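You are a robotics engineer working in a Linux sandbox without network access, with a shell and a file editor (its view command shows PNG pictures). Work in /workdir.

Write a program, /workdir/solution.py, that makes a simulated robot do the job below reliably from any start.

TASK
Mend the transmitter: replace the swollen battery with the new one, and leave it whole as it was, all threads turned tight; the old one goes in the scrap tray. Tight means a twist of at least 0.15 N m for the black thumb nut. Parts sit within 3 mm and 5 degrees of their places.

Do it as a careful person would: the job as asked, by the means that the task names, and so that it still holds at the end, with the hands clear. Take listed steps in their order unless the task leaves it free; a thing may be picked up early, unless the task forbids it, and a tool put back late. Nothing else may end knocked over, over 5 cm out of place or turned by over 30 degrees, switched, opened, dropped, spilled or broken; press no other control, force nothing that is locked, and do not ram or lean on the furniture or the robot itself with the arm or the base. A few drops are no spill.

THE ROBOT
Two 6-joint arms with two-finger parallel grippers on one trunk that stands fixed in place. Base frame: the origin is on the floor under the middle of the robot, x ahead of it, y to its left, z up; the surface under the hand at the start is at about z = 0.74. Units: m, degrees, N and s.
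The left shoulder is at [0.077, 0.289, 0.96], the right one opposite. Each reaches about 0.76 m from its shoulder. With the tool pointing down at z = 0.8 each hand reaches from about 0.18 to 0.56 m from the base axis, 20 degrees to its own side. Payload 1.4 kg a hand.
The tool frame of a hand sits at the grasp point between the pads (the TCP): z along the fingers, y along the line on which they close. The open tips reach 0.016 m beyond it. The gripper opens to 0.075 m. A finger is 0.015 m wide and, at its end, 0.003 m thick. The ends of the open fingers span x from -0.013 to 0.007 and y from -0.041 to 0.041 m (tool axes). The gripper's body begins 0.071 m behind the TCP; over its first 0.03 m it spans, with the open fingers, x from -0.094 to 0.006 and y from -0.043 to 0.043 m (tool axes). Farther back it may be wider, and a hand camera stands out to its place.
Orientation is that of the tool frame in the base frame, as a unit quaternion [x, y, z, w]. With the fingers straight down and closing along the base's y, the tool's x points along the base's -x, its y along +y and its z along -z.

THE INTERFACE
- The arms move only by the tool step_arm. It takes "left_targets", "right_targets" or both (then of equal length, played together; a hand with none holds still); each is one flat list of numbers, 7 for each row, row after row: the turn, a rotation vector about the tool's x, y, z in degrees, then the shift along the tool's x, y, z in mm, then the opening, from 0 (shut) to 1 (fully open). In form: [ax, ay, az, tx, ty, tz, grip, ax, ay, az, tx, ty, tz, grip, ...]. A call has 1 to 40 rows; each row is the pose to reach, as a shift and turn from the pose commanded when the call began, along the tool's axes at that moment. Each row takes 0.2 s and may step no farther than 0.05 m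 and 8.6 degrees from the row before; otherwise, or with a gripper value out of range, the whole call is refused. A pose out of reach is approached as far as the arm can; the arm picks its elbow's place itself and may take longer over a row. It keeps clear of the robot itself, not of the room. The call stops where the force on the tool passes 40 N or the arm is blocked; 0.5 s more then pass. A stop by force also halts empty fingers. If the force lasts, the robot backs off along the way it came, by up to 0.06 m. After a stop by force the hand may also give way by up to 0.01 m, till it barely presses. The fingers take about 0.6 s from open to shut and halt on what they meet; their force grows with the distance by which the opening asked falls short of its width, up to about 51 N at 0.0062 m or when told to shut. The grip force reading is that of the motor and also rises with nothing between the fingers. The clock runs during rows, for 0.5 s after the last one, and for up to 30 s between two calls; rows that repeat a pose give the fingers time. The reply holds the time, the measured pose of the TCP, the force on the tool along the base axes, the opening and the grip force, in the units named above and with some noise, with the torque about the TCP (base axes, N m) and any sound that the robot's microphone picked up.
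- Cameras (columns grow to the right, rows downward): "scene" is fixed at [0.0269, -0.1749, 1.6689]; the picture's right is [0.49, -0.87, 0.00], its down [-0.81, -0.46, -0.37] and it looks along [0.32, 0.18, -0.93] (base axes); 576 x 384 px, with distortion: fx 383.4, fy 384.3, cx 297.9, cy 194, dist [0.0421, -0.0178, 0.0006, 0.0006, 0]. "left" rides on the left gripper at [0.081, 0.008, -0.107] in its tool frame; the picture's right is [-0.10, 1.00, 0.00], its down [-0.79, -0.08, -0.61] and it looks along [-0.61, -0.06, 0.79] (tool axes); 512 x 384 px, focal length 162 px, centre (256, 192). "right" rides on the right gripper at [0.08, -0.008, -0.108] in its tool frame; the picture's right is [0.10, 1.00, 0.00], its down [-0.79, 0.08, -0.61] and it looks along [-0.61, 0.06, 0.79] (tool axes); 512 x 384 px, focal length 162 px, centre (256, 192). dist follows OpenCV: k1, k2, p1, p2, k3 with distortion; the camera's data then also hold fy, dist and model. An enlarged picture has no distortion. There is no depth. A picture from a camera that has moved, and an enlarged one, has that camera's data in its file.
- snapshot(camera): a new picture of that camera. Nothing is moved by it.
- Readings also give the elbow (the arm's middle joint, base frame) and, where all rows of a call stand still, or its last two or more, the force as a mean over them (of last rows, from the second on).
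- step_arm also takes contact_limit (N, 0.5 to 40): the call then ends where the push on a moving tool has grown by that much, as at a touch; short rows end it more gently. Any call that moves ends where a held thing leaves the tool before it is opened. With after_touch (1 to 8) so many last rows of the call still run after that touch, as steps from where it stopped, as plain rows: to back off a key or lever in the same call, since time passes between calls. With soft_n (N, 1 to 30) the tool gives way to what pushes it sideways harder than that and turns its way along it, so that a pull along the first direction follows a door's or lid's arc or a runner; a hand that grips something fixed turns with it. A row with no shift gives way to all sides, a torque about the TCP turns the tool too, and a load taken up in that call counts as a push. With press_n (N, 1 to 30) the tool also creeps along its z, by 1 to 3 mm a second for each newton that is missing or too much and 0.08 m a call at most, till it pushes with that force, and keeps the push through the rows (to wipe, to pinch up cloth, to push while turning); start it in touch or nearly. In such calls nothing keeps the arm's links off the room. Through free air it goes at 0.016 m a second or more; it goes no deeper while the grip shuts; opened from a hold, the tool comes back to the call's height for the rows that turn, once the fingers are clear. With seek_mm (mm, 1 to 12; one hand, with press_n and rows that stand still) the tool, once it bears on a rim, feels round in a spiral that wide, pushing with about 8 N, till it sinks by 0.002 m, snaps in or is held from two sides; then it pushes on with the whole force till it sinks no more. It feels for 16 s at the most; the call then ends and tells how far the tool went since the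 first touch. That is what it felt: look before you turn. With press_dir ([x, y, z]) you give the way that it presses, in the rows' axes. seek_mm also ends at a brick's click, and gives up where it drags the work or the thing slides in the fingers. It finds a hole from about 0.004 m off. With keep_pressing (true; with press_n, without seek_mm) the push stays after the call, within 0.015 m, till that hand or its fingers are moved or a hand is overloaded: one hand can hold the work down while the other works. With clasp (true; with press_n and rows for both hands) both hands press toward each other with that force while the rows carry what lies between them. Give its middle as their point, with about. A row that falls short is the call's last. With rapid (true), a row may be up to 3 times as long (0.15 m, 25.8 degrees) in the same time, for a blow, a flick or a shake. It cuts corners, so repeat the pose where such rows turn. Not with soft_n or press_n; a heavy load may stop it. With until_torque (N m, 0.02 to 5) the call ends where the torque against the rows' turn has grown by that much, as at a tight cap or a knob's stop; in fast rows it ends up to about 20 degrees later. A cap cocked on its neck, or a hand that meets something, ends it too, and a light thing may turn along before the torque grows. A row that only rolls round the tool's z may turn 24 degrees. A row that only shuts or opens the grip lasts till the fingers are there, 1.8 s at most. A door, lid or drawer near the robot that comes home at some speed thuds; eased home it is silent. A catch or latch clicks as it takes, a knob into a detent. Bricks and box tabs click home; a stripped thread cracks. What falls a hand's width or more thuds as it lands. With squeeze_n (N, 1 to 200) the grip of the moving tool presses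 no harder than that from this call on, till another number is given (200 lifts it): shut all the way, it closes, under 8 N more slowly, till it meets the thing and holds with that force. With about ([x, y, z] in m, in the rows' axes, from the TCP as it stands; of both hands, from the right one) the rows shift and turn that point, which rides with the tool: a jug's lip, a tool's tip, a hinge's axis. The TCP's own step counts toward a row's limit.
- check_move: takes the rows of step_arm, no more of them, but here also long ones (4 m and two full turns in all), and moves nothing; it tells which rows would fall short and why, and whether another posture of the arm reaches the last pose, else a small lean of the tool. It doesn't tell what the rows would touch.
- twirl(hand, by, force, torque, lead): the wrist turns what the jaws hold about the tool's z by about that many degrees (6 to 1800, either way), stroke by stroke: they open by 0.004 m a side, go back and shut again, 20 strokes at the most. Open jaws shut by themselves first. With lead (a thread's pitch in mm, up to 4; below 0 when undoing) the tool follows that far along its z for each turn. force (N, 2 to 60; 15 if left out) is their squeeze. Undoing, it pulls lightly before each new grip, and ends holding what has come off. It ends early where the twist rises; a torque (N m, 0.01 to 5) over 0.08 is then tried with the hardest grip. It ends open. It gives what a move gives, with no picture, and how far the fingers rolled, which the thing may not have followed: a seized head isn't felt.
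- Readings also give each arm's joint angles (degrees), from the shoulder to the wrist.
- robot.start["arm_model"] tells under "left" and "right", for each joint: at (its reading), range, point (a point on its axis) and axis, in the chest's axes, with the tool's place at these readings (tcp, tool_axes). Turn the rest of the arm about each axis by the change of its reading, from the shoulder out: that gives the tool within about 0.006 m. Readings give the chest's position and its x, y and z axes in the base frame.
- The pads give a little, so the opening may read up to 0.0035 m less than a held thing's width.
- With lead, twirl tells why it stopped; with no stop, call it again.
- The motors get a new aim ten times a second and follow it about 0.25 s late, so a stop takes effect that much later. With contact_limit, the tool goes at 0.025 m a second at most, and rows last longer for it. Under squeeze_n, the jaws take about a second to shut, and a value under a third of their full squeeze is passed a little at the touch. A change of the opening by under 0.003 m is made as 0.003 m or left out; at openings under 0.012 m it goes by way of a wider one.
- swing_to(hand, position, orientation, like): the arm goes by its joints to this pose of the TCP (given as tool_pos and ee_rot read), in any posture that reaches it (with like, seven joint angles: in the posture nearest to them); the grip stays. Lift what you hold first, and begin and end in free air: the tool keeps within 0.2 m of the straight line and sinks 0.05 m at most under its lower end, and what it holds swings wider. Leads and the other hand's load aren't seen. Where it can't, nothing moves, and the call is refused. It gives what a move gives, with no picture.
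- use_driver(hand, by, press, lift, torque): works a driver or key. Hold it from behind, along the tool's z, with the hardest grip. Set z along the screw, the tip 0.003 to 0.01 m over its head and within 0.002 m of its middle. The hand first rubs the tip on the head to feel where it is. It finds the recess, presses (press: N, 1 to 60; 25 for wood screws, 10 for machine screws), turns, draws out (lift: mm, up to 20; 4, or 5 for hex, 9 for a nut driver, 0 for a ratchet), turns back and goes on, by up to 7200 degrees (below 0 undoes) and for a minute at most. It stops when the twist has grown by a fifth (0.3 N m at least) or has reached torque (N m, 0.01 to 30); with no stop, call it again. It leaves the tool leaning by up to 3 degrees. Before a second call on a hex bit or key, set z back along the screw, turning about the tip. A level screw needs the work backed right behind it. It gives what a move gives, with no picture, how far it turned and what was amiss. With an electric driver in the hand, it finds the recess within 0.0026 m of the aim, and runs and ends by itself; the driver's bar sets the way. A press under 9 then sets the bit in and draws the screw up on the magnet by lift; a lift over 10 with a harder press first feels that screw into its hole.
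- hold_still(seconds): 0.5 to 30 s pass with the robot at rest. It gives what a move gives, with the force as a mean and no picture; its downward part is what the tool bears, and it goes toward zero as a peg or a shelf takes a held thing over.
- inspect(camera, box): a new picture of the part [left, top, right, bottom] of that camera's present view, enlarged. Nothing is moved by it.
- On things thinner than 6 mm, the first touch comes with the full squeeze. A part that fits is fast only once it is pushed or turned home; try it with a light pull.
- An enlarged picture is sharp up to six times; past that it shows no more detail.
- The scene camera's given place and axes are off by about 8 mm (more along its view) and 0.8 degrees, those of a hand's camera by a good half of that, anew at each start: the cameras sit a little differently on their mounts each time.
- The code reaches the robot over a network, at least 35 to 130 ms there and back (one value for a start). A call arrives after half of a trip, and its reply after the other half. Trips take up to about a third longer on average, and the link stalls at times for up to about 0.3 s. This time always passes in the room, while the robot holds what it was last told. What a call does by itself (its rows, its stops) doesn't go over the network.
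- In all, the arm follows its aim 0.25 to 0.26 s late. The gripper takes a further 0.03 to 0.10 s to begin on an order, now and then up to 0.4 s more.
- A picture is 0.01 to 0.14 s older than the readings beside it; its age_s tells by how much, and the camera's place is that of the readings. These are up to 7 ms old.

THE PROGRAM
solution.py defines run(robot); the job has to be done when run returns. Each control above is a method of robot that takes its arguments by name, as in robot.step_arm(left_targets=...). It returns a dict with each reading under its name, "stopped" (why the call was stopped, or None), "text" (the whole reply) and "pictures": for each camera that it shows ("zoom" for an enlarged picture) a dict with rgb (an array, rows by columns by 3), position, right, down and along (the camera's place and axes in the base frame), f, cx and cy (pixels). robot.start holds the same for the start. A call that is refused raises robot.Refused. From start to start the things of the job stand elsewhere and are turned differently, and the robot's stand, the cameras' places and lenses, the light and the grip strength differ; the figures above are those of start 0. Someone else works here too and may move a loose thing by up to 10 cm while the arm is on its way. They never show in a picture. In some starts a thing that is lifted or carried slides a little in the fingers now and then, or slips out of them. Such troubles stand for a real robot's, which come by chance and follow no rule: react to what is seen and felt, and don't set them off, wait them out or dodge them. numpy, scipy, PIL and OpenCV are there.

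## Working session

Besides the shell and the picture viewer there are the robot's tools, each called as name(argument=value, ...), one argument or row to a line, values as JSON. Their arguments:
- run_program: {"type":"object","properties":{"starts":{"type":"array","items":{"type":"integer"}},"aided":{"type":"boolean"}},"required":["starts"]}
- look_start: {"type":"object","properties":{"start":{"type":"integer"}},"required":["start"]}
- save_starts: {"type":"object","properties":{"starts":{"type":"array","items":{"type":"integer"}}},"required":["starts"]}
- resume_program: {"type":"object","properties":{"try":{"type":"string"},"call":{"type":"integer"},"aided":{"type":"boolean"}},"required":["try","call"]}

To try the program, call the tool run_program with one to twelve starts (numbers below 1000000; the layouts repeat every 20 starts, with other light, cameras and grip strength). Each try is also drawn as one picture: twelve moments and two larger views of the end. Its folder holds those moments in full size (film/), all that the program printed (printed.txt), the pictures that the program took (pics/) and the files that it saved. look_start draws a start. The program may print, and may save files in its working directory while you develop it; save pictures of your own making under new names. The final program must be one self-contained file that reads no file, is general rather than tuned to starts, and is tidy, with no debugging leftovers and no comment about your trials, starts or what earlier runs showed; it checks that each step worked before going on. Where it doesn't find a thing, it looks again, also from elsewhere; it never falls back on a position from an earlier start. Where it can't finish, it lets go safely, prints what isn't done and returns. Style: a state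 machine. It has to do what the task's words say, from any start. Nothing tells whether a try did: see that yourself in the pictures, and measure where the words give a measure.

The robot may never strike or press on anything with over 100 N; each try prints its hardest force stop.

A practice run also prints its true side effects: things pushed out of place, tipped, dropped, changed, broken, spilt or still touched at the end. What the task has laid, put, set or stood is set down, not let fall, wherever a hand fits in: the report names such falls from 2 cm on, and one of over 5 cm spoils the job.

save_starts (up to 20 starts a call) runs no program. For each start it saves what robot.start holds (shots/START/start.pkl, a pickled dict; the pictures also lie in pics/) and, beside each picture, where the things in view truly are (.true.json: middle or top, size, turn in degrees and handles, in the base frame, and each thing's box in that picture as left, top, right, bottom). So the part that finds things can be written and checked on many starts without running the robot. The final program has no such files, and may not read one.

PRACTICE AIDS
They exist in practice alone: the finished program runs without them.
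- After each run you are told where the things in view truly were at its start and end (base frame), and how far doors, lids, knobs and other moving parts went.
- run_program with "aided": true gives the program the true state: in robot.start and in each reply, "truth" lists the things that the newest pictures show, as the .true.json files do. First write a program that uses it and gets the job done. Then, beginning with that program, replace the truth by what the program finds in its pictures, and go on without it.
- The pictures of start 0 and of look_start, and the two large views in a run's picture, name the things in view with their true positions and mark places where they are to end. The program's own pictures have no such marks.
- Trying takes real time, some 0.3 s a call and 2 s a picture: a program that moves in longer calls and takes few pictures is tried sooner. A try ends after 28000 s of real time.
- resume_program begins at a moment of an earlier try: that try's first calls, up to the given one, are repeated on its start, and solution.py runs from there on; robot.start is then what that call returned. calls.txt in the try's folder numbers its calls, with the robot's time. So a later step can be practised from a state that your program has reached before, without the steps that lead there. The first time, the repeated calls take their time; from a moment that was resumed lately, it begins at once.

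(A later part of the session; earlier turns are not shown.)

```bash
cd /workdir && sed -n 1,420p src/job.py
```

```text
from things import *


# ---------------------------------------------------------------- the job

CRUISE = TABLE + 105
POSTS = (55, 15, -25)                    # bearings from which an arm looks over the table
STROKE = np.linspace(-114, 114, 13)      # the hand's turn on a nut, anticlockwise
SURE = 0.6                               # the share of a thing's edges that must fit
TIGHT = 0.27                             # N m; the twist given to a nut, with a margin


def back(distance):
    return pose(None, (0, 0, -distance))


def down(force):
    return 0, 0, -force, 0, 0, 0


class Scene:
    """What is known of the things, and how it is brought up to date."""

    def __init__(self, robot):
        self.top = Top()
        self.arms = [Arm(robot, side, self.top) for side in ('left', 'right')]
        self.body, self.tray = Transmitter(), Tray()
        self.active, self.worker, self.failed = self.arms[1], None, []

    def others(self, *apart):
        """What stands on the table."""
        return [thing for thing in (self.body, self.tray, *self.body.parts)
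                if thing.place == 'loose' and thing.pose is not None and thing not in apart]

    def use(self, arm):
        """Only one arm is out over the table at a time."""
        if self.active not in (arm, None):
            self.active.travel(self.active.post(25, 230, 220), CRUISE + 30)
        self.active = arm

    def measure(self, arm, thing, guess, doubt, span=0, yaws=(0,), view=None):
        """The pose of a thing near the guess, in the camera's frame, and how well it fits. A look-alike does not count."""
        view = view or arm.picture(apply(guess, thing.corners(span)), 6)
        shape, covers = thing.shape, arm.covers(thing)
        if isinstance(thing, Round) and thing.place == 'loose' and span < 40 and not self.inside(guess):
            covers.append((self.body.solids, inv(arm.eye) @ self.body.pose))
        guess = inv(arm.eye) @ guess
        seen, quality = locate(view, shape, guess, covers, doubt, span, yaws)
        trace_fit(arm, thing.name, view, shape, guess, seen, covers, quality)
        return seen, quality * (thing is arm.load or (thing.is_itself(view, seen) and not self.is_other(thing, arm.eye @ seen)))

    def is_other(self, thing, T):
        """Whether what looks like the thing at T is its twin, or an antenna."""
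        body = self.body
        if isinstance(thing, Nut) and not self.inside(T) and body.clearance(np.array([[*T[:2, 3], TABLE + 10]])) < 4:
            return True
        return any(type(other) is type(thing) and other is not thing and gap(other.pose, T) < 15 for other in body.parts)

    def accept(self, arm, thing, seen):
        """Note where a thing was seen. If it lies flat on the table, it also shows how the camera leans."""
        T = arm.eye @ seen
        if thing is self.body or (seen[2, 3] < thing.sight and abs(T[2, 3] - TABLE) < 12 and tilt_of(T) < 7 and not self.inside(T)):
            arm.level(seen, TABLE)
            T = flat(*(arm.eye @ seen)[:3, 3], yaw_of(arm.eye @ seen))
        elif thing is self.tray:
            T = flat(*T[:2, 3], TABLE, yaw_of(T))
        thing.pose = T
        for part in self.body.parts:
            if thing is self.body and part.place == 'seat':
                part.pose = T @ part.seat

    def inside(self, T):
        """The transmitter or the tray, if T lies over one of them."""
        if self.body.pose is not None and self.body.plate.distance(self.body.pose, T[:3, 3]) == 0:
            return self.body
        if self.tray.pose is not None and self.tray.distance(self.tray.pose, T[:3, 3]) == 0:
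            return self.tray

    def look(self, arm, thing, span=0):
        """Measure a thing near where it was, and once more over a wider span if it fits poorly."""
        best = None, SURE
        for span in (span, span + 25):
            if best[1] < 0.75:
                yaws = (0, -6, 6) if span > 12 and len(thing.yaws) > 1 else (0,)
                best = max(best, self.measure(arm, thing, thing.pose, thing.doubt, span, yaws), key=lambda found: found[1])
        if best[0] is not None:
            self.accept(arm, thing, best[0])
        return best[0] is not None

    def see(self, arm, thing, span=0):
        if not self.look(arm, thing, span):
            raise Trouble(f'the {thing.name} is not where it was')

    def track(self, arm):
        """Follow the transmitter through a small move. False if the load hides too much of it."""
        body, covers = self.body, arm.covers()
        view, guess = arm.picture(apply(body.pose, body.corners()), 6), inv(arm.eye) @ body.pose
        seen, quality = fit(view, body.shape.seen_from(inv(guess)[:3, 3]), guess, covers, (ANY, ANY, 1, 0.1, 0.1, ANY), (9, 7, 5, 3, 3))
        trace_fit(arm, 'track', view, body.shape, guess, seen, covers, quality)
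        followed = quality > (0.36 if abs(yaw_of(inv(guess) @ seen)) < 1.2 else SURE)
        if followed:
            self.accept(arm, body, seen)
        return followed

    def see_load(self, arm, doubt=None):
        """Measure how the load sits in the fingers, where it may have slid. False if it is not made out."""
        part = arm.load
        for doubt, span in ((doubt or part.doubt_in_hand, 0), ((ANY, ANY, 8, 10, 10, part.doubt[5]), 12)):
            seen, quality = self.measure(arm, part, arm.tool @ arm.held, doubt, span)
            if quality > 0.52:
                arm.held = arm.mount @ seen
                return True
        return False

    def overlook(self, thing, arm=None):
        """Look at a thing from above, with that arm or the nearer one."""
        arm = arm or min(self.arms, key=lambda arm: np.linalg.norm(arm.base[:2] - thing.pose[:2, 3]))
        self.use(arm)
        above = flat(*thing.pose[:3, 3], arm.bearing(thing.pose)) @ grasp(25, 0, 115, 0)
        arm.travel(arm.drawn_in(above[None])[0], CRUISE)
        if thing is not self.body or not self.look(arm, thing, 40):
            self.search(arm, thing)

    def make_out(self, arm, thing, place, span):
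        """Fit a thing, however it may lie, to an enlarged picture of a place."""
        eye, height = arm.eye, thing.patch[1]
        view = arm.picture(place + at_height(disc(0, 0, span + 0.45 * max(thing.size)), -height, 10), 4)
        low, high = (flat(*(place + (eye[:3, 3] - place) * rise / (eye[2, 3] - place[2]) - (0, 0, height))) for rise in (0, 28))
        guesses, steepest = [low], 12
        if isinstance(thing, Part) and thing.pose is not None and span < 100:
            guesses, steepest = [low, high] + [high @ pose(turn(slant)) for slant in thing.slants], 45
        best = SURE, None, thing.lie
        for lie, guess in itertools.product(thing.lies, guesses):
            if best[0] > 0.88:
                break
            thing.lay(lie)
            for yaws in np.array_split(thing.yaws, 2 if lie % 180 else 1):    # on its side it looks much the same both ways
                seen, quality = self.measure(arm, thing, guess, (ANY, ANY, 15, *thing.doubt[3:]), span, yaws, view)
                quality -= 0.06 * (lie > 0)
                if quality > best[0] and tilt_of(eye @ seen) < steepest and abs((eye @ seen - guess)[2, 3]) < 55:
                    best = quality, seen, lie
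        thing.lay(best[2])
        if best[1] is not None:
            self.accept(arm, thing, best[1])
        return best[1] is not None

    def spot(self, arm, view, thing, within=700):
        """Look closely at each patch in a wide view that could be the thing."""
        eye, (area, height), places = arm.eye, thing.patch, []
        for ray, size in view.blobs(thing.colour):
            way = eye[:3, :3] @ ray
            depth = (TABLE + height - eye[2, 3]) / min(way[2], -1e-3)
            place = eye[:3, 3] + depth * way
            if (depth * np.linalg.norm(way) < within and 0.3 < size * depth ** 2 / abs(way[2]) / area < 3
                    and self.top.bears(place) and not self.is_other(thing, pose(None, place))):
                places.append(place)
        places.sort(key=lambda place: np.linalg.norm(place - (eye if thing.pose is None else thing.pose)[:3, 3]))
        return any(self.make_out(arm, thing, place, thing.patch_span) for place in places[:4])

    def seek(self, arm, thing):
        """Look for a thing by its colour, then by its outline round where it was."""
        view = arm.picture()
        if self.spot(arm, view, thing):
            return True
        if thing.pose is None:
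            return False
        place = np.append(thing.pose[:2, 3], TABLE + thing.patch[1])
        return view.shows(apply(inv(arm.eye), place[None]))[0] and any(self.make_out(arm, thing, place, span) for span in (45, 110))

    def search(self, arm, thing):
        """Look for a thing from here, then from all the posts of both arms."""
        if self.seek(arm, thing):
            return
        for seeker in sorted(self.arms, key=lambda other: other is not arm):
            self.use(seeker)
            for bearing in sorted(POSTS, key=lambda bearing: 0 if thing.pose is None else gap(seeker.post(bearing), thing.pose)):
                seeker.travel(seeker.post(bearing), CRUISE + 30)
                if self.seek(seeker, thing):
                    return
        raise Trouble(f'the {thing.name} is nowhere to be seen')

    def survey(self):
        """Look over the table with both hands, find the things and draw the map."""
        views, nearest = [], {thing: 800 for thing in (self.body, self.tray, self.body.new)}
        for arm in self.arms:
            self.use(arm)
            arm.calibrate()
            levelled = False
            for bearing in POSTS:
                arm.travel(arm.post(bearing), CRUISE + 30)
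                if arm.mount_quality < 0.85:
                    arm.calibrate()
                view = arm.picture()
                views.append((arm, arm.read, view))
                for thing, distance in nearest.items():
                    first = thing is self.body and not levelled
                    if self.spot(arm, view, thing, 800 if first else 0.85 * distance):
                        nearest[thing], levelled = np.linalg.norm((thing.pose - arm.eye)[:3, 3]), levelled or first
        for thing in nearest:
            if thing.pose is None:
                self.search(self.active, thing)
        for arm, read, view in views:
            eye = arm.true(read) @ arm.mount
            self.top.note(view, eye, arm.covers(), self.body)
        trace_survey(self, views)


class Planner(Scene):
    """Chooses arms, grasps and places by what they cost."""

    def strain(self, arm, tools, *apart):
        """The cost of working at each tool pose: infinite where the joints or the hand lack room, higher where it has failed."""
        spare = np.minimum(arm.spare(tools), arm.spare(tools @ back(30)))
        points, before = (apply(tools @ back(distance), hand_points(50)) for distance in (0, 43))
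        off_mount = np.minimum(*(np.maximum(P[..., 0] - MOUNT[0], P[..., 2] - MOUNT[1]) for P in (points, before)))
        off_tall = self.top.room(points)
        clear = (spare > 4) & (off_tall > 0) & (points[..., 4:, 2] > TABLE + 10).all(-1)
        clear &= (self.top.bears(points) | (np.abs(points[..., 1]) < 560)).all(-1)
        clear &= (off_mount[..., :-4].min(-1) > 5) & (off_mount[..., -2:].min(-1) > 0)
        cost = 100 / spare.clip(4, 25) + (45 - off_mount.min(-1)).clip(0) / 5 + 80 * (off_tall < 15)
        for thing in self.others(*apart):
            room = np.maximum(thing.distance(thing.pose, points) - 6, points[..., 2] - TABLE - thing.size[2] - 4).min(-1)
            cost = cost + np.where(room > 0, 0, np.inf if thing is self.body else 60 - 5 * room)
        for failed in self.failed:
            cost = cost + 15 * (np.abs(tools - failed) < (0.3, 0.3, 0.3, 25)).all((-1, -2))
        return np.where(clear, cost, np.inf)

    def crowding(self, thing, poses):
        """The cost of laying a thing at each pose: infinite where it has no room."""
        points = apply(poses, thing.dots())
        room = np.minimum(Top.at(self.top.to_edge, points) - 20, Top.at(self.top.to_tall, points) - 10)
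        taken = [(other, other.pose) for other in self.others(thing)]
        taken += [(part, part.spot) for part in self.body.parts if part is not thing and part.spot is not None]
        for other, T in taken:
            room = np.minimum(room, other.distance(T, points))
        room = room.min(-1)
        return np.where(room > 14, (28 - room).clip(0), np.inf)

    def spots(self, arm, part):
        """The free poses of a part on the table near an arm, and their costs."""
        cells = Top.CELLS[::2, ::2].reshape(-1, 3)
        radius = np.linalg.norm(cells[:, :2] - arm.base[:2], axis=1)
        x, y, _ = cells[(radius > 240) & (radius < 540)].T
        poses = flat(x[:, None], y[:, None], TABLE, np.arange(0, 360, 30)).reshape(-1, 4, 4)
        costs = self.crowding(part, poses)
        return poses[costs < np.inf], costs[costs < np.inf]

    def goals(self, arm, part, to):
        """The poses at which a part may end, and their costs."""
        if to == 'table':
            poses, costs = self.spots(arm, part)
            other, = (other for other in self.arms if other is not arm)
            shared = (540 - np.linalg.norm(poses[:, :2, 3] - other.base[:2], axis=1)).clip(0)
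            hemmed = (110 - self.top.room(apply(poses, part.dots()))).clip(0)
            far = (np.linalg.norm(poses[:, :2, 3] - arm.base[:2], axis=1) - 400).clip(0) * (part.lie > 0)
            return poses @ part.righting, costs + gap(poses, self.body.pose) / 25 + shared / 12 + hemmed / 15 + far / 5
        if to == 'tray':
            return flat(*self.tray.pose[:2, 3], TABLE + self.tray.floor, np.arange(0, 360, 15)), np.zeros(24)
        turns = np.arange(0, 360, 30) if isinstance(part, Round) else np.zeros(1)
        return self.body.pose @ part.seat @ flat(0, 0, 0, turns), 0 * turns

    def puts(self, arm, part, to, goals, grip):
        """The cost of putting the part at each goal with this grasp."""
        poses, costs = goals
        host = {'seat': self.body, 'tray': self.tray}.get(to)
        return costs + self.strain(arm, poses @ grip, part, host) * (2 if to == 'seat' else 1)

    def picks(self, arm, part, grasps):
        """The grasps that the arm can take on the part, the cheapest first."""
        grips, costs = map(np.array, zip(*grasps))
        tools = part.pose @ grips
        costs = costs + self.strain(arm, tools, part, self.body, self.inside(part.pose))
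        if part.place == 'loose' and part is not self.body:
            points = apply(tools, hand_points(part.opening))
            points[:, :6, 2] += 14
            room = self.body.clearance(points)
            costs += np.where(room > -3, 6 * (9 - room).clip(0), np.inf)
        return [(costs[k], grips[k]) for k in costs.argsort() if costs[k] < np.inf]

    def choose(self, part, to):
        """The arm, grasp, destination and goals for an errand, or for its first leg if it needs two."""
        arms = self.arms if isinstance(part, Battery) else [self.worker]
        if part.lie == 180:    # it can be toppled any way
            poses = part.pose @ flat(0, 0, 0, np.arange(0, 360, 15))
            part.pose = poses[np.min([self.strain(self.worker, poses @ grip, part) for grip, _ in part.grasps], 0).argmin()]
        ends = {arm: self.goals(arm, part, to) for arm in arms}
        grasps = part.grasps + part.far_grasps * (part.place == 'loose')
        options = [(np.inf,)]
        for arm in arms:
            for cost, grip in self.picks(arm, part, part.grasps if to == 'seat' else grasps)[:3 if to == 'table' else None]:
                options.append((cost + self.puts(arm, part, to, ends[arm], grip).min(initial=np.inf), arm, grip, to, ends[arm]))
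        if min(option[0] for option in options) > (30 if to != 'table' else 1000):
            lasts = [(arm, grip, cost + self.puts(arm, part, to, ends[arm], grip).min(initial=np.inf))
                     for arm in arms for grip, cost in part.grasps]
            for arm in self.arms:
                picks = self.picks(arm, part, grasps)[:3]
                if picks:
                    poses, costs = self.spots(arm, part)
                    seconds = [cost + self.strain(second, poses @ grip, part) for second, grip, cost in lasts if cost < np.inf]
                    goals = poses, costs + np.min(seconds + [costs + np.inf], 0) + gap(poses, part.pose) / 100
                    options += [(10 + cost + self.puts(arm, part, 'table', goals, grip).min(initial=np.inf), arm, grip, 'table', goals)
                                for cost, grip in picks]
        cost, *plan = min(options, key=lambda option: option[0])
        if cost == np.inf:
            raise Trouble(f'no way is seen to bring the {part.name} to the {to}')
        trace('plan', part.name, to, cost, plan[0].side, plan[1], plan[2])
        return plan

    def labour(self, arm, poses):
        """The worst strain of the work on the transmitter at each pose."""
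        worst = []
        for part in (self.body.plate, self.body.board, self.body.old):
            worst.append(np.min([self.strain(arm, poses @ part.seat @ grip, *self.others()) for grip, _ in part.grasps[:3]], 0))
        for part in self.body.knobs + self.body.nuts:
            seats = poses @ part.seat
            turns = [flat(*np.moveaxis(seats[..., :3, 3], -1, 0), arm.bearing(seats) + yaw) @ grasp(0, 0, 6, 0) for yaw in (-75, 0, 75)]
            strains = [self.strain(arm, tools, *self.others()) for tools in turns]
            worst.append(np.max(strains, 0) if isinstance(part, Nut) else np.min(strains, 0))
        return np.max(worst, 0)

    def workplace(self):
        """The arm that is to do the work, and where the transmitter has to stand for it."""
        body = self.body
        strains = [(min(self.labour(arm, body.pose), 1000) + 8 * (self.worker not in (arm, None)), arm) for arm in self.arms]
        strain, arm = min(strains, key=lambda option: option[0])
        trace('labour', [self.labour(arm, body.pose).round(1) for arm in self.arms])
        if strain < 11 or not all(nut.fast for nut in body.nuts):
            return arm, body.pose
        x, y, yaw = (axis.ravel() for axis in np.meshgrid(np.arange(-200, 101, 20), np.arange(-200, 201, 20), np.arange(-60, 61, 15)))
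        poses, halfway = (flat(body.pose[0, 3] + k * x, body.pose[1, 3] + k * y, TABLE, yaw_of(body.pose) + k * yaw) for k in (1, 0.5))
        costs = self.crowding(body, poses) / 2 + np.hypot(x, y) / 12 + np.abs(yaw) / 8
        free = (costs < np.inf) & (self.crowding(body, halfway) <= max(14, self.crowding(body, body.pose)))
        poses, costs, options = poses[free], costs[free], [(3 * strain + 20, arm, body.pose)]
        for arm in self.arms:
            for cost, grip in self.picks(arm, body, body.grasps)[:2] * len(poses[:1]):
                total = cost + costs + 3 * self.labour(arm, poses) + self.strain(arm, poses @ grip, body)
                options.append((total.min(), arm, poses[total.argmin()]))
        cost, arm, goal = min(options, key=lambda option: option[0])
        trace('workplace', cost, arm.side, goal)
        return arm, goal

    def reserve(self):
        """Keep places for the big parts before the small ones are laid down."""
        for part in (self.body.plate, self.body.board):
            goals = self.goals(self.worker, part, 'table')
            costs = self.puts(self.worker, part, 'table', goals, part.grasps[0][0])
            if part.place == 'seat' and costs.min(initial=np.inf) < np.inf:
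                part.spot = goals[0][costs.argmin()]


class Job(Planner):
    """The state machine: each state is a method that returns the next one."""

    def __init__(self, robot):
        super().__init__(robot)
        self.home = self.bench = None
        self.arm = self.part = self.to = self.grip = self.targets = self.goal = self.route = None
        self.troubles = self.errands = 0

    def run(self, state):
        while state:
            trace_state(self, state)
            try:
                state = state()
            except Exception as trouble:
                print(f'{state.__name__}: {trouble}')
                trace_error(trouble)
                self.troubles += 1
                state = self.report if state == self.finish else self.recover if self.troubles < 30 else self.finish

    def to_do(self):
        """The parts that are still to be handled, in order, each with the place it is to go to."""
        body, errands = self.body, [(part, 'table') for part in self.body.parts if part.lie or part.unsure]
        layers = body.knobs + body.nuts + [body.plate, body.board]
        if body.old.place != 'tray' or not body.new.fast:
            strays = [part for part in body.parts if part.place == 'loose' and part.pose is not None and part is not body.old]
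            errands += [(part, 'table') for part in strays if self.inside(part.pose) is body]
            errands += [(part, 'table') for part in layers if part.place == 'seat']
            errands += [(body.old, 'tray')] * (body.old.place != 'tray')
        return errands + [(part, 'seat') for part in [body.new, body.board, body.pad, body.plate] + body.nuts + body.knobs if not part.fast]

    # Before and after the work.

    def prepare(self):
        self.survey()
        self.overlook(self.body)
        return self.arrange

    def arrange(self):
        """Choose the arm for the work. If the transmitter has to be moved for it, note where it belongs."""
        self.body.plate.spot = self.body.board.spot = None
        self.worker, self.bench = self.workplace()
        if self.bench is self.body.pose:
            return self.lay_out
        if self.home is None:
            self.home = self.body.pose
        return self.slide

    def slide(self):
        """Take the transmitter by its lug and slide it to the bench, bearing half of its weight."""
        arm, body = self.worker, self.body
        self.use(arm)
        options = [(cost + self.strain(arm, self.bench @ grip, body), grip) for cost, grip in self.picks(arm, body, body.grasps)]
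        cost, grip = min(options + [(np.inf, None)], key=lambda option: option[0])
        if cost == np.inf:
            raise Trouble('the lug is out of reach')
        arm.grip = body.opening
        arm.travel(body.pose @ grip @ back(45), CRUISE)
        self.see(arm, body, 30)
        self.reach(arm, body, grip, 14)
        for _ in range(3):
            goal = self.bench @ inv(body.pose) @ arm.tool
            way = (goal - arm.tool)[:2, 3]
            arm.move(goal, 7, push=(*(3 * way / np.linalg.norm(way)), 3, 0, 0, 0))
            body.pose = arm.tool @ inv(grip)
            self.see(arm, body, 10)
            if gap(body.pose, self.bench) < 10:
                break
        arm.open(body.opening)
        arm.move(arm.tool @ back(45))
```

```bash
cd /workdir && sed -n 420,880p src/job.py
```

```text
        arm.move(arm.tool @ back(45))
        self.see(arm, body, 10)
        return self.lay_out if self.to_do() else self.finish

    def lay_out(self):
        self.bench = self.body.pose
        self.reserve()
        trace_map(self)
        return self.plan

    def finish(self):
        """Lay down whatever is held, and take the hands away."""
        arm = self.active
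        if arm.load:
            arm.touch_down(300)
            arm.load.place, arm.load = 'loose', None
        arm.open(min(OPEN, arm.width + 12))
        self.use(None)
        return self.report

    def report(self):
        for part, to in self.to_do():
            print(f'Not done: the {part.name} is still to go to the {to}.')
        if not self.to_do():
            print('The battery is changed and the transmitter is whole.')

    def recover(self):
        """Get clear of the work, and see how things stand."""
        arm, part, lost = self.active, self.part, self.active.has_lost_load()
        if lost:
            part.place, part.pose, arm.load = 'loose', flat(*(arm.tool @ arm.held)[:2, 3], TABLE), None
        if 'pop' in arm.heard:
            part.fast = False
        if not arm.load:
            arm.open(min(OPEN, max(arm.grip, arm.width + 12, 50 * lost)))
        arm.rise(CRUISE)
        if self.worker is None:
            return self.prepare
        if arm.load:
            poses, costs = self.spots(arm, part)
            self.to, self.targets = 'table', (poses, costs + gap(poses, arm.tool) / 25)
            return self.carry
        if not lost:
            self.overlook(self.body, self.worker)
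        return self.find if part is not None and part.place == 'loose' else self.plan

    def find(self):
        """Find the part anew, and see from above how it lies."""
        self.search(self.active, self.part)
        self.overlook(self.part)
        return self.examine if isinstance(self.part, Nut) and not self.part.lie else self.plan

    def examine(self):
        """Only a look from low down shows on which end a nut stands. If there is no room for that, it is moved first."""
        arm, nut = self.active, self.part
        for _ in range(2):
            tools = nut.pose @ nut.low_views
            sights = apply(tools, np.linspace(arm.mount[:3, 3], (-60, 0, 110), 14))
            room = np.min([other.distance(other.pose, sights).min(1) for other in self.others(nut)], 0)
            costs = np.where(room > 8, self.strain(arm, tools, nut) + (30 - room).clip(0), np.inf)
            if costs.min() > 50:
                break
            self.failed.append(tools[costs.argmin()])
            arm.grip = 50
            arm.travel(tools[costs.argmin()], CRUISE)
            width = nut.top_width(arm.picture(apply(nut.pose, nut.corners(10)), 6), inv(arm.eye) @ nut.pose)
            trace('ends', width)
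            trace_truth('nut', '-')
            if 10 < width < 22:
                nut.lay(180 * (width < 15))
                nut.unsure = False
                self.failed.pop()
                return self.plan
        nut.unsure = not nut.unsure
        return self.plan

    # Fetching a part.

    def plan(self):
        self.errands += 1
        for arm in self.arms:
            arm.heard = ''
        if self.errands > 80 or (not self.to_do() and self.home is None):
            return self.finish
        if not self.to_do():
            self.bench = self.home
            moved = gap(self.body.pose, self.home) > 30 or abs(yaw_of(inv(self.home) @ self.body.pose)) > 15
            return self.slide if moved else self.finish
        if gap(self.body.pose, self.bench) > 45:
            return self.arrange
        self.part, to = self.to_do()[0]
        self.arm, self.grip, self.to, self.targets = self.choose(self.part, to)
        self.route = None
        return self.approach

    def approach(self):
        arm, part, before = self.arm, self.part, self.part.pose
        self.use(arm)
        arm.grip = part.opening
        self.failed.append(part.pose @ self.grip)
        arm.travel(arm.drawn_in((part.pose @ self.grip @ back(part.size[2] + 25))[None])[0], CRUISE)
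        thing = self.body if part.place == 'seat' else part
        if not self.look(arm, thing, 30):
            self.search(arm, thing)
            return self.plan
        self.failed.pop()
        if gap(before, part.pose) > 25 or arm.spare(part.pose @ self.grip) < 4:
            return self.plan
        if part.place == 'seat' and isinstance(part, Nut):
            arm.move(part.pose @ self.grip @ back(5), 10)
            return self.screw if self.to == 'seat' else self.unscrew
        if part.place == 'seat' and part.snaps:
            return self.regrip if self.to == 'seat' else self.pry if part.fast else self.pick
        return self.pick

    def reach(self, arm, thing, grip, above, ground=None):
        """Lower the open fingers round a thing from that far above, to the ground if its height is given, and shut them."""
        self.failed.append(thing.pose @ grip)
        arm.move(thing.pose @ grip @ back(above + 4), 12)
        self.see(arm, self.body if thing.place == 'seat' else thing)
        goal = thing.pose @ grip
        arm.settle(goal @ back(above + 4), 1.5)
        if ground is not None:
            goal = raised(goal, ground + 4 - apply(grip, hand_points(thing.opening)[:2])[:, 2].min())
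        arm.move(goal, 6)
        arm.settle(goal, 1.2)
        if ground is not None and not arm.touch_down(12):
            raise Trouble(f'the fingers meet no ground beside the {thing.name}')
        arm.shut(thing)
        self.failed.pop()

    def take(self, T):
        """Note that the fingers hold the part, which is at T."""
        arm, part = self.arm, self.part
        arm.load, arm.held, part.place, part.fast = part, inv(arm.tool) @ T, 'hand', False

    def pick(self):
        arm, part = self.arm, self.part
        if isinstance(part, Round):
            self.reach(arm, part, self.grip, part.size[2], 0)
            self.take(arm.tool @ inv(self.grip))
            self.see_load(arm, (5, 1, 0.3, 1, 1, 0.1))
        else:
            self.reach(arm, part, self.grip, part.size[2])
            self.take(part.pose)
        return self.lift

    def lift(self):
        arm, part = self.arm, self.part
        host = self.inside(arm.tool @ arm.held)
        arm.move(raised(arm.tool, part.entry + 8), 4)
        self.see_load(arm)
        if host is self.body and part.snaps:
            self.see(arm, self.body, 6)
            if self.offset(arm.tool @ arm.held)[2, 3] < 4:
                arm.touch_down(40)
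                arm.load, arm.heard, part.place, part.fast = None, '', 'seat', True
                raise Trouble(f'the {part.name} sticks in the housing')
        return self.carry

    def pry(self):
        """Lever a part out of its push fit: the fingertips bear on the transmitter, so that it stays down."""
        arm, part = self.arm, self.part
        self.reach(arm, part, self.grip @ pose(None, (5, 0, 0)), part.size[2], part.ground)
        start, held = arm.tool, inv(arm.tool) @ part.pose
        for tilt, force in ((3, 4), (7, 7), (12, 10), (18, 13)):
            if 'pop' not in arm.heard:
                arm.move(start @ pose(None, (-5, 0, 0)) @ pose(turn([0, -tilt, 0])) @ pose(None, (5, 0, 0)), push=down(force))
        if 'pop' not in arm.heard:
            self.failed.append(start)
            raise Trouble(f'the {part.name} does not come out')
        arm.move(raised(arm.tool, 5))
        self.take(flat(*(arm.tool @ held)[:3, 3], yaw_of(part.pose)))
        return self.lift

    def stroke(self, way):
        """The joints for one turn of the hand on the nut, corrected by a look at both ends and the middle."""
        arm, nut, routes = self.arm, self.part, []
        yaws = arm.bearing(nut.pose) + way * STROKE

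        def poses(yaws):
            return flat(*nut.pose[:3, 3], yaws) @ grasp(0, 0, 5, 0)

        for k in (12, 6, 0):
            arm.go(arm.route(poses(np.linspace(arm.spin(), yaws[k], 8))), learn=0.3, rapid=True)
            self.see(arm, self.body, 6)
            routes.append(arm.route(poses(yaws)))
        weights = [np.interp(np.arange(13), (0, 6, 12), row) for row in np.eye(3)[::-1]]
        return list(np.einsum('rk,rkj->kj', weights, routes))

    def grip_nut(self, way):
        """Take the nut at the start of a stroke. The stroke is measured anew when the nut has strayed from it."""
        arm, nut = self.arm, self.part
        if self.route is not None:
            arm.go(self.route[::-1][np.abs(np.array(self.route)[::-1, 5] - arm.q[5]).argmin():], rapid=True)
            self.see(arm, self.body, 6)
            trace('stray', gap(arm.true(arm.forward(self.route[0])), nut.pose), gap(arm.tool, nut.pose))
        if self.route is None or gap(arm.true(arm.forward(self.route[0])), nut.pose) > 2.5:
            self.route = self.stroke(way)
        if gap(arm.tool, nut.pose) > 2.5:
            arm.settle(arm.true(arm.forward(self.route[0])), 2)
        arm.shut(nut)

    def unscrew(self):
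        """One stroke. From the turn on where the thread may end, a light lift tells whether the nut is free."""
        arm, nut = self.arm, self.part
        self.grip_nut(1)
        start = arm.spin()
        whole = arm.send(arm.aims_for(self.route[1:]), rapid=True)
        nut.turned += arm.spin() - start
        if whole and nut.turned > nut.full_turn:
            self.see(arm, self.body, 6)
            low = arm.tool[2, 3]
            arm.move(raised(arm.tool, 6), 3)
            self.see(arm, self.body, 6)
            rise = arm.tool[2, 3] - low
            trace('rise', rise)
            if rise > 3:
                nut.turned = nut.full_turn
                self.take(raised(nut.pose, nut.sunk + rise))
                return self.lift
            arm.go(self.route[-1:])
        arm.open(nut.opening)
        if nut.turned > 2 * nut.full_turn:
            raise Trouble('the nut does not come off')
        return self.unscrew

    # Delivering it.

    def carry(self):
        arm, part = self.arm, self.part
        self.use(arm)
        poses, costs = self.targets
        if self.to == 'table' and part.spot is not None and self.puts(arm, part, 'table', (part.spot, 0), inv(arm.held)) < np.inf:
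            poses, costs = part.spot[None], np.zeros(1)
        rolls = np.abs(arm.joints_for(poses @ inv(arm.held))[:, 5] - arm.q[5])
        costs = self.puts(arm, part, self.to, (poses, costs), inv(arm.held)) + rolls / 40
        if costs.min(initial=np.inf) == np.inf:
            raise Trouble(f'the {part.name} cannot be brought to the {self.to} in this grasp')
        self.goal = poses[costs.argmin()].copy()
        above = self.goal @ flat(0, part.aside, 45) if self.to == 'seat' else raised(self.goal, 35)
        self.failed.append(self.goal @ inv(arm.held))
        arm.travel(arm.drawn_in((above @ inv(arm.held))[None])[0], CRUISE)
        self.failed.pop()
        self.see_load(arm)
        host = {'seat': self.body, 'tray': self.tray}.get(self.to)
        if host:
            before = host.pose
            if not self.look(arm, host, 30):
                self.search(arm, host)
            if gap(before, host.pose) > 25 or self.active is not arm or gap(arm.tool @ arm.held, above) > 100:
                self.targets = self.goals(arm, part, self.to)
                return self.carry
        return self.insert if self.to == 'seat' else self.set_down

    def set_down(self):
        arm, part = self.arm, self.part
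        if self.to == 'tray':
            self.goal[:2, 3] = self.tray.pose[:2, 3]
        arm.move(raised(self.goal, 7) @ inv(arm.held), 10)
        if not arm.touch_down(30):
            raise Trouble(f'the {part.name} meets no ground')
        trace('ground', (arm.tool @ arm.held)[2, 3] - self.goal[2, 3])
        if (arm.tool @ arm.held)[2, 3] > self.goal[2, 3] + (15 if self.to == 'tray' else 10):
            self.top.block(apply(self.goal, part.dots()))
            part.spot = None
            raise Trouble(f'something lies under the {part.name}')
        return self.release

    def offset(self, T):
        """The part's pose T in the frame of its seat; a round part may be turned any way."""
        T = inv(self.body.pose @ self.part.seat) @ T
        return T @ flat(0, 0, 0, -yaw_of(T)) if isinstance(self.part, Round) else T

    def above_seat(self, height, aside=0):
        """The tool's pose that holds the load at that height over its seat."""
        arm, seat = self.arm, self.body.pose @ self.part.seat
        yaw = yaw_of(inv(seat) @ arm.tool @ arm.held) if isinstance(self.part, Round) else 0
        return seat @ flat(0, aside, height, yaw) @ inv(arm.held)

    def heights(self):
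        """How high the load's keys are over the level at which they engage."""
        return apply(self.offset(self.arm.tool @ self.arm.held), self.part.keys)[:, 2] - self.part.entry

    def misses(self, q):
        """Where the load's keys would pass that level in a dip from the joints q, counted from their marks."""
        arm, part = self.arm, self.part
        high, low = (apply(self.offset(arm.true(arm.forward(q + (0, dip, 0, 0, 0, 0))) @ arm.held), part.keys) for dip in (0, 0.5))
        return (high + (low - high) * (high[:, 2:] - part.entry) / (high - low)[:, 2:] - part.keys)[:, :2]

    def align(self, bias):
        """Bring the load just over its seat. The last millimetres are the wrist's, a joint at a time where that will do."""
        arm, part = self.arm, self.part
        for _ in range(14):
            if not self.track(arm):
                arm.move(self.above_seat(part.entry + 12, part.aside / 2), 6)
                self.see(arm, self.body, 10)
            miss, heights = self.misses(arm.q) - bias, self.heights()
            trace('align', self.offset(arm.tool @ arm.held), 'miss', miss.ravel(), 'h', heights)
            if np.abs(miss).max() > 4 or tilt_of(self.offset(arm.tool @ arm.held)) > 1.6 or not 0.4 < heights.min() / part.hover < 1.8:
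                arm.move(self.above_seat(part.entry + part.hover), 6, learn=0.3)
                arm.creep(np.zeros(6))
            elif np.linalg.norm(miss, axis=1).max() < part.play:
                return
            else:
                steps = np.diag([0.1, 0.1, 0.4]) @ np.eye(6)[3:]
                effects = np.array([(self.misses(arm.q + step) - bias - miss).ravel() for step in steps])
                shares = np.linalg.lstsq(effects.T, -miss.ravel(), rcond=None)[0]
                gains = np.abs(shares) * np.abs(effects).max(1)
                arm.creep(0.7 * (shares * (gains >= min(0.6 * part.play, gains.max()))) @ steps)
        if np.abs(self.misses(arm.q)).max() > 6:
            raise Trouble(f'the {part.name} cannot be brought over its seat')

    def insert(self):
        """Dip the load at its seat till it goes in; each new attempt aims a little differently."""
        arm, part = self.arm, self.part
        arm.move(self.above_seat(part.entry + 10), 10, learn=0.3)
        for attempt in range(10):
            if not self.see_load(arm):
                raise Trouble(f'the {part.name} is not made out in the fingers')
            self.align(turn([0, 0, 137.5 * attempt])[:2, 0] * 0.45 * np.sqrt(max(0, attempt - 1)))
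            trace_look(self)
            arm.dip(self.heights().max() + 3.5)
            self.see_load(arm)
            self.track(arm)
            trace('dipped', self.offset(arm.tool @ arm.held), self.heights())
            trace_look(self)
            if self.heights().max() < -1 and np.abs(self.misses(arm.q)).max() < 5:
                arm.move(self.above_seat(max(part.entry - 6, part.sunk + 1)), 3)
                for _ in range(3):
                    arm.touch_down(part.entry + 3)
                    self.track(arm)
                    trace('sunk', self.offset(arm.tool @ arm.held))
                    trace_look(self)
                    if self.offset(arm.tool @ arm.held)[2, 3] < part.sunk + part.slack:
                        return self.press if part.snaps else self.release
            sight, error = (arm.tool @ arm.held - arm.eye)[:3, 3], self.heights()[0] - 0.5
            if isinstance(part, Round) and 1 < abs(error) < 6:    # it stands on its pin, which shows how far it is from the camera
                arm.held = inv(arm.tool) @ pose(None, -sight * error / sight[2]) @ arm.tool @ arm.held
            arm.move(raised(arm.tool, part.hover - self.heights().min()), 4)
            arm.creep(np.zeros(6))
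        raise Trouble(f'the {part.name} does not go in')

    def regrip(self):
        """Take hold anew of a part that lies in its seat but has not snapped."""
        self.reach(self.arm, self.part, raised(self.grip, 3), self.part.size[2])
        self.take(self.part.pose)
        return self.press

    def press(self):
        """Push a part home, harder each time, till its snap is heard."""
        arm, part = self.arm, self.part
        for force in part.forces:
            if 'snap' not in arm.heard:
                arm.press(force)
                trace_look(self)
        part.presses += 1
        part.fast = 'snap' in arm.heard or part.presses > 3
        self.failed += [arm.tool] * (not part.fast)
        return self.release

    def release(self):
        arm, part = self.arm, self.part
        part.pose, arm.load, part.spot = arm.tool @ arm.held, None, None
        arm.open(part.opening)
        part.place = 'seat' if part.fast else 'loose'
        arm.move(arm.tool @ back(part.size[2] + 12), 10)
        if part.lie or part.unsure:
            return self.find
        if not part.fast:
            self.review(part)
        part.unsure = isinstance(part, Nut) and self.to == 'seat' and part.place == 'loose'
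        return self.plan

    def seating(self, part, expected):
        """How high over its seat the camera finds a part; infinite if it is not in line with it."""
        arm, seat = self.arm, self.body.pose @ part.seat
        seen, quality = self.measure(arm, part, raised(seat, expected), (2, 2, 2, 1, 1, part.doubt[5]), 3)
        if quality < SURE:
            return np.inf
        off, eye = inv(seat) @ arm.eye @ seen, (inv(seat) @ arm.eye)[:3, 3]
        place, ray = off[:3, 3], off[:3, 3] - eye
        if part.size[0] < 30:    # the distance of a small thing is unsure, its direction is not
            place, off = place - ray * (place[:2] @ ray[:2]) / (ray[:2] @ ray[:2]), off @ flat(0, 0, 0, -yaw_of(off))
        trace('seating', part.name, place, turn_of(off))
        trace_truth(part.name[-5:])
        return place[2] if np.linalg.norm(place[:2]) < 3 and np.linalg.norm(turn_of(off)) < 4 else np.inf

    def review(self, part):
        """Look where a part has come to lie, and name its place."""
        arm, body = self.arm, self.body
        if self.inside(part.pose) is body:
            relative = inv(body.pose) @ part.pose
            if part is not body.plate:
                self.see(arm, body)
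            part.pose = body.pose @ relative
            if abs(self.seating(part, part.sunk) - part.sunk) < part.slack:
                part.place, part.pose = 'seat', body.pose @ part.seat
                part.fast = not part.snaps and not isinstance(part, Nut)
                if part is body.board and body.pad.fast and self.seating(body.pad, 0) > body.pad.slack:
                    body.pad.place, body.pad.fast = 'loose', False
                return
        self.see(arm, part, 6)
        if self.inside(part.pose) is self.tray:
            part.place = 'tray'

    def screw(self):
        """One quick stroke, as long as the thread has that much left."""
        arm, nut = self.arm, self.part
        if nut.turned < np.ptp(STROKE) + 100:
            return self.tighten
        self.grip_nut(-1)
        start = arm.spin()
        whole = arm.send(arm.aims_for(self.route[1:], down(2)), rapid=True, until_torque=0.18)
        nut.turned += arm.spin() - start
        trace('screwed', nut.turned, arm.twist())
        bears = not whole or arm.twist() > 0.18
        arm.open(nut.opening)
        return self.tighten if bears else self.screw

    def tighten(self):
        """One slow stroke, in shorter steps once the nut bears, till the wrist feels it tight."""
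        arm, nut = self.arm, self.part
        self.grip_nut(-1)
        start, route, k, twists = arm.spin(), np.array(self.route).T, 0, [0, 0]
        while k < len(STROKE) - 1 and np.mean(twists[-2:]) < TIGHT:
            k += 1 if twists[-1] < 0.1 else 0.3
            if not arm.send(arm.aims_for([np.array([np.interp(k, range(len(STROKE)), joint) for joint in route])], down(3))):
                break
            twists.append(arm.twist())
        nut.turned += arm.spin() - start
        trace('twists', nut.turned, [float(t) for t in twists], arm.width)
        arm.open(nut.opening)
        if np.mean(twists[-2:]) >= TIGHT:
            return self.check_nut
        if nut.turned < -nut.full_turn:
            nut.turned = nut.full_turn
            raise Trouble('the nut does not get tight')
        return self.screw

    def check_nut(self):
        """A tight nut must be down on the plate, and the plate down on the housing."""
        arm, nut = self.arm, self.part
        arm.move(arm.tool @ back(20), 10)
        self.see(arm, self.body, 6)
        if self.seating(nut, 0) > 3:
            raise Trouble('the nut is not down on the plate')
        nut.fast = True
        if nut.turned > 700:
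            self.body.new.fast = False
            raise Trouble('the plate stands too high, so the transmitter is opened again')
        nut.turned = 0
        return self.plan


def run(robot):
    job = Job(robot)
    job.run(job.prepare)
```

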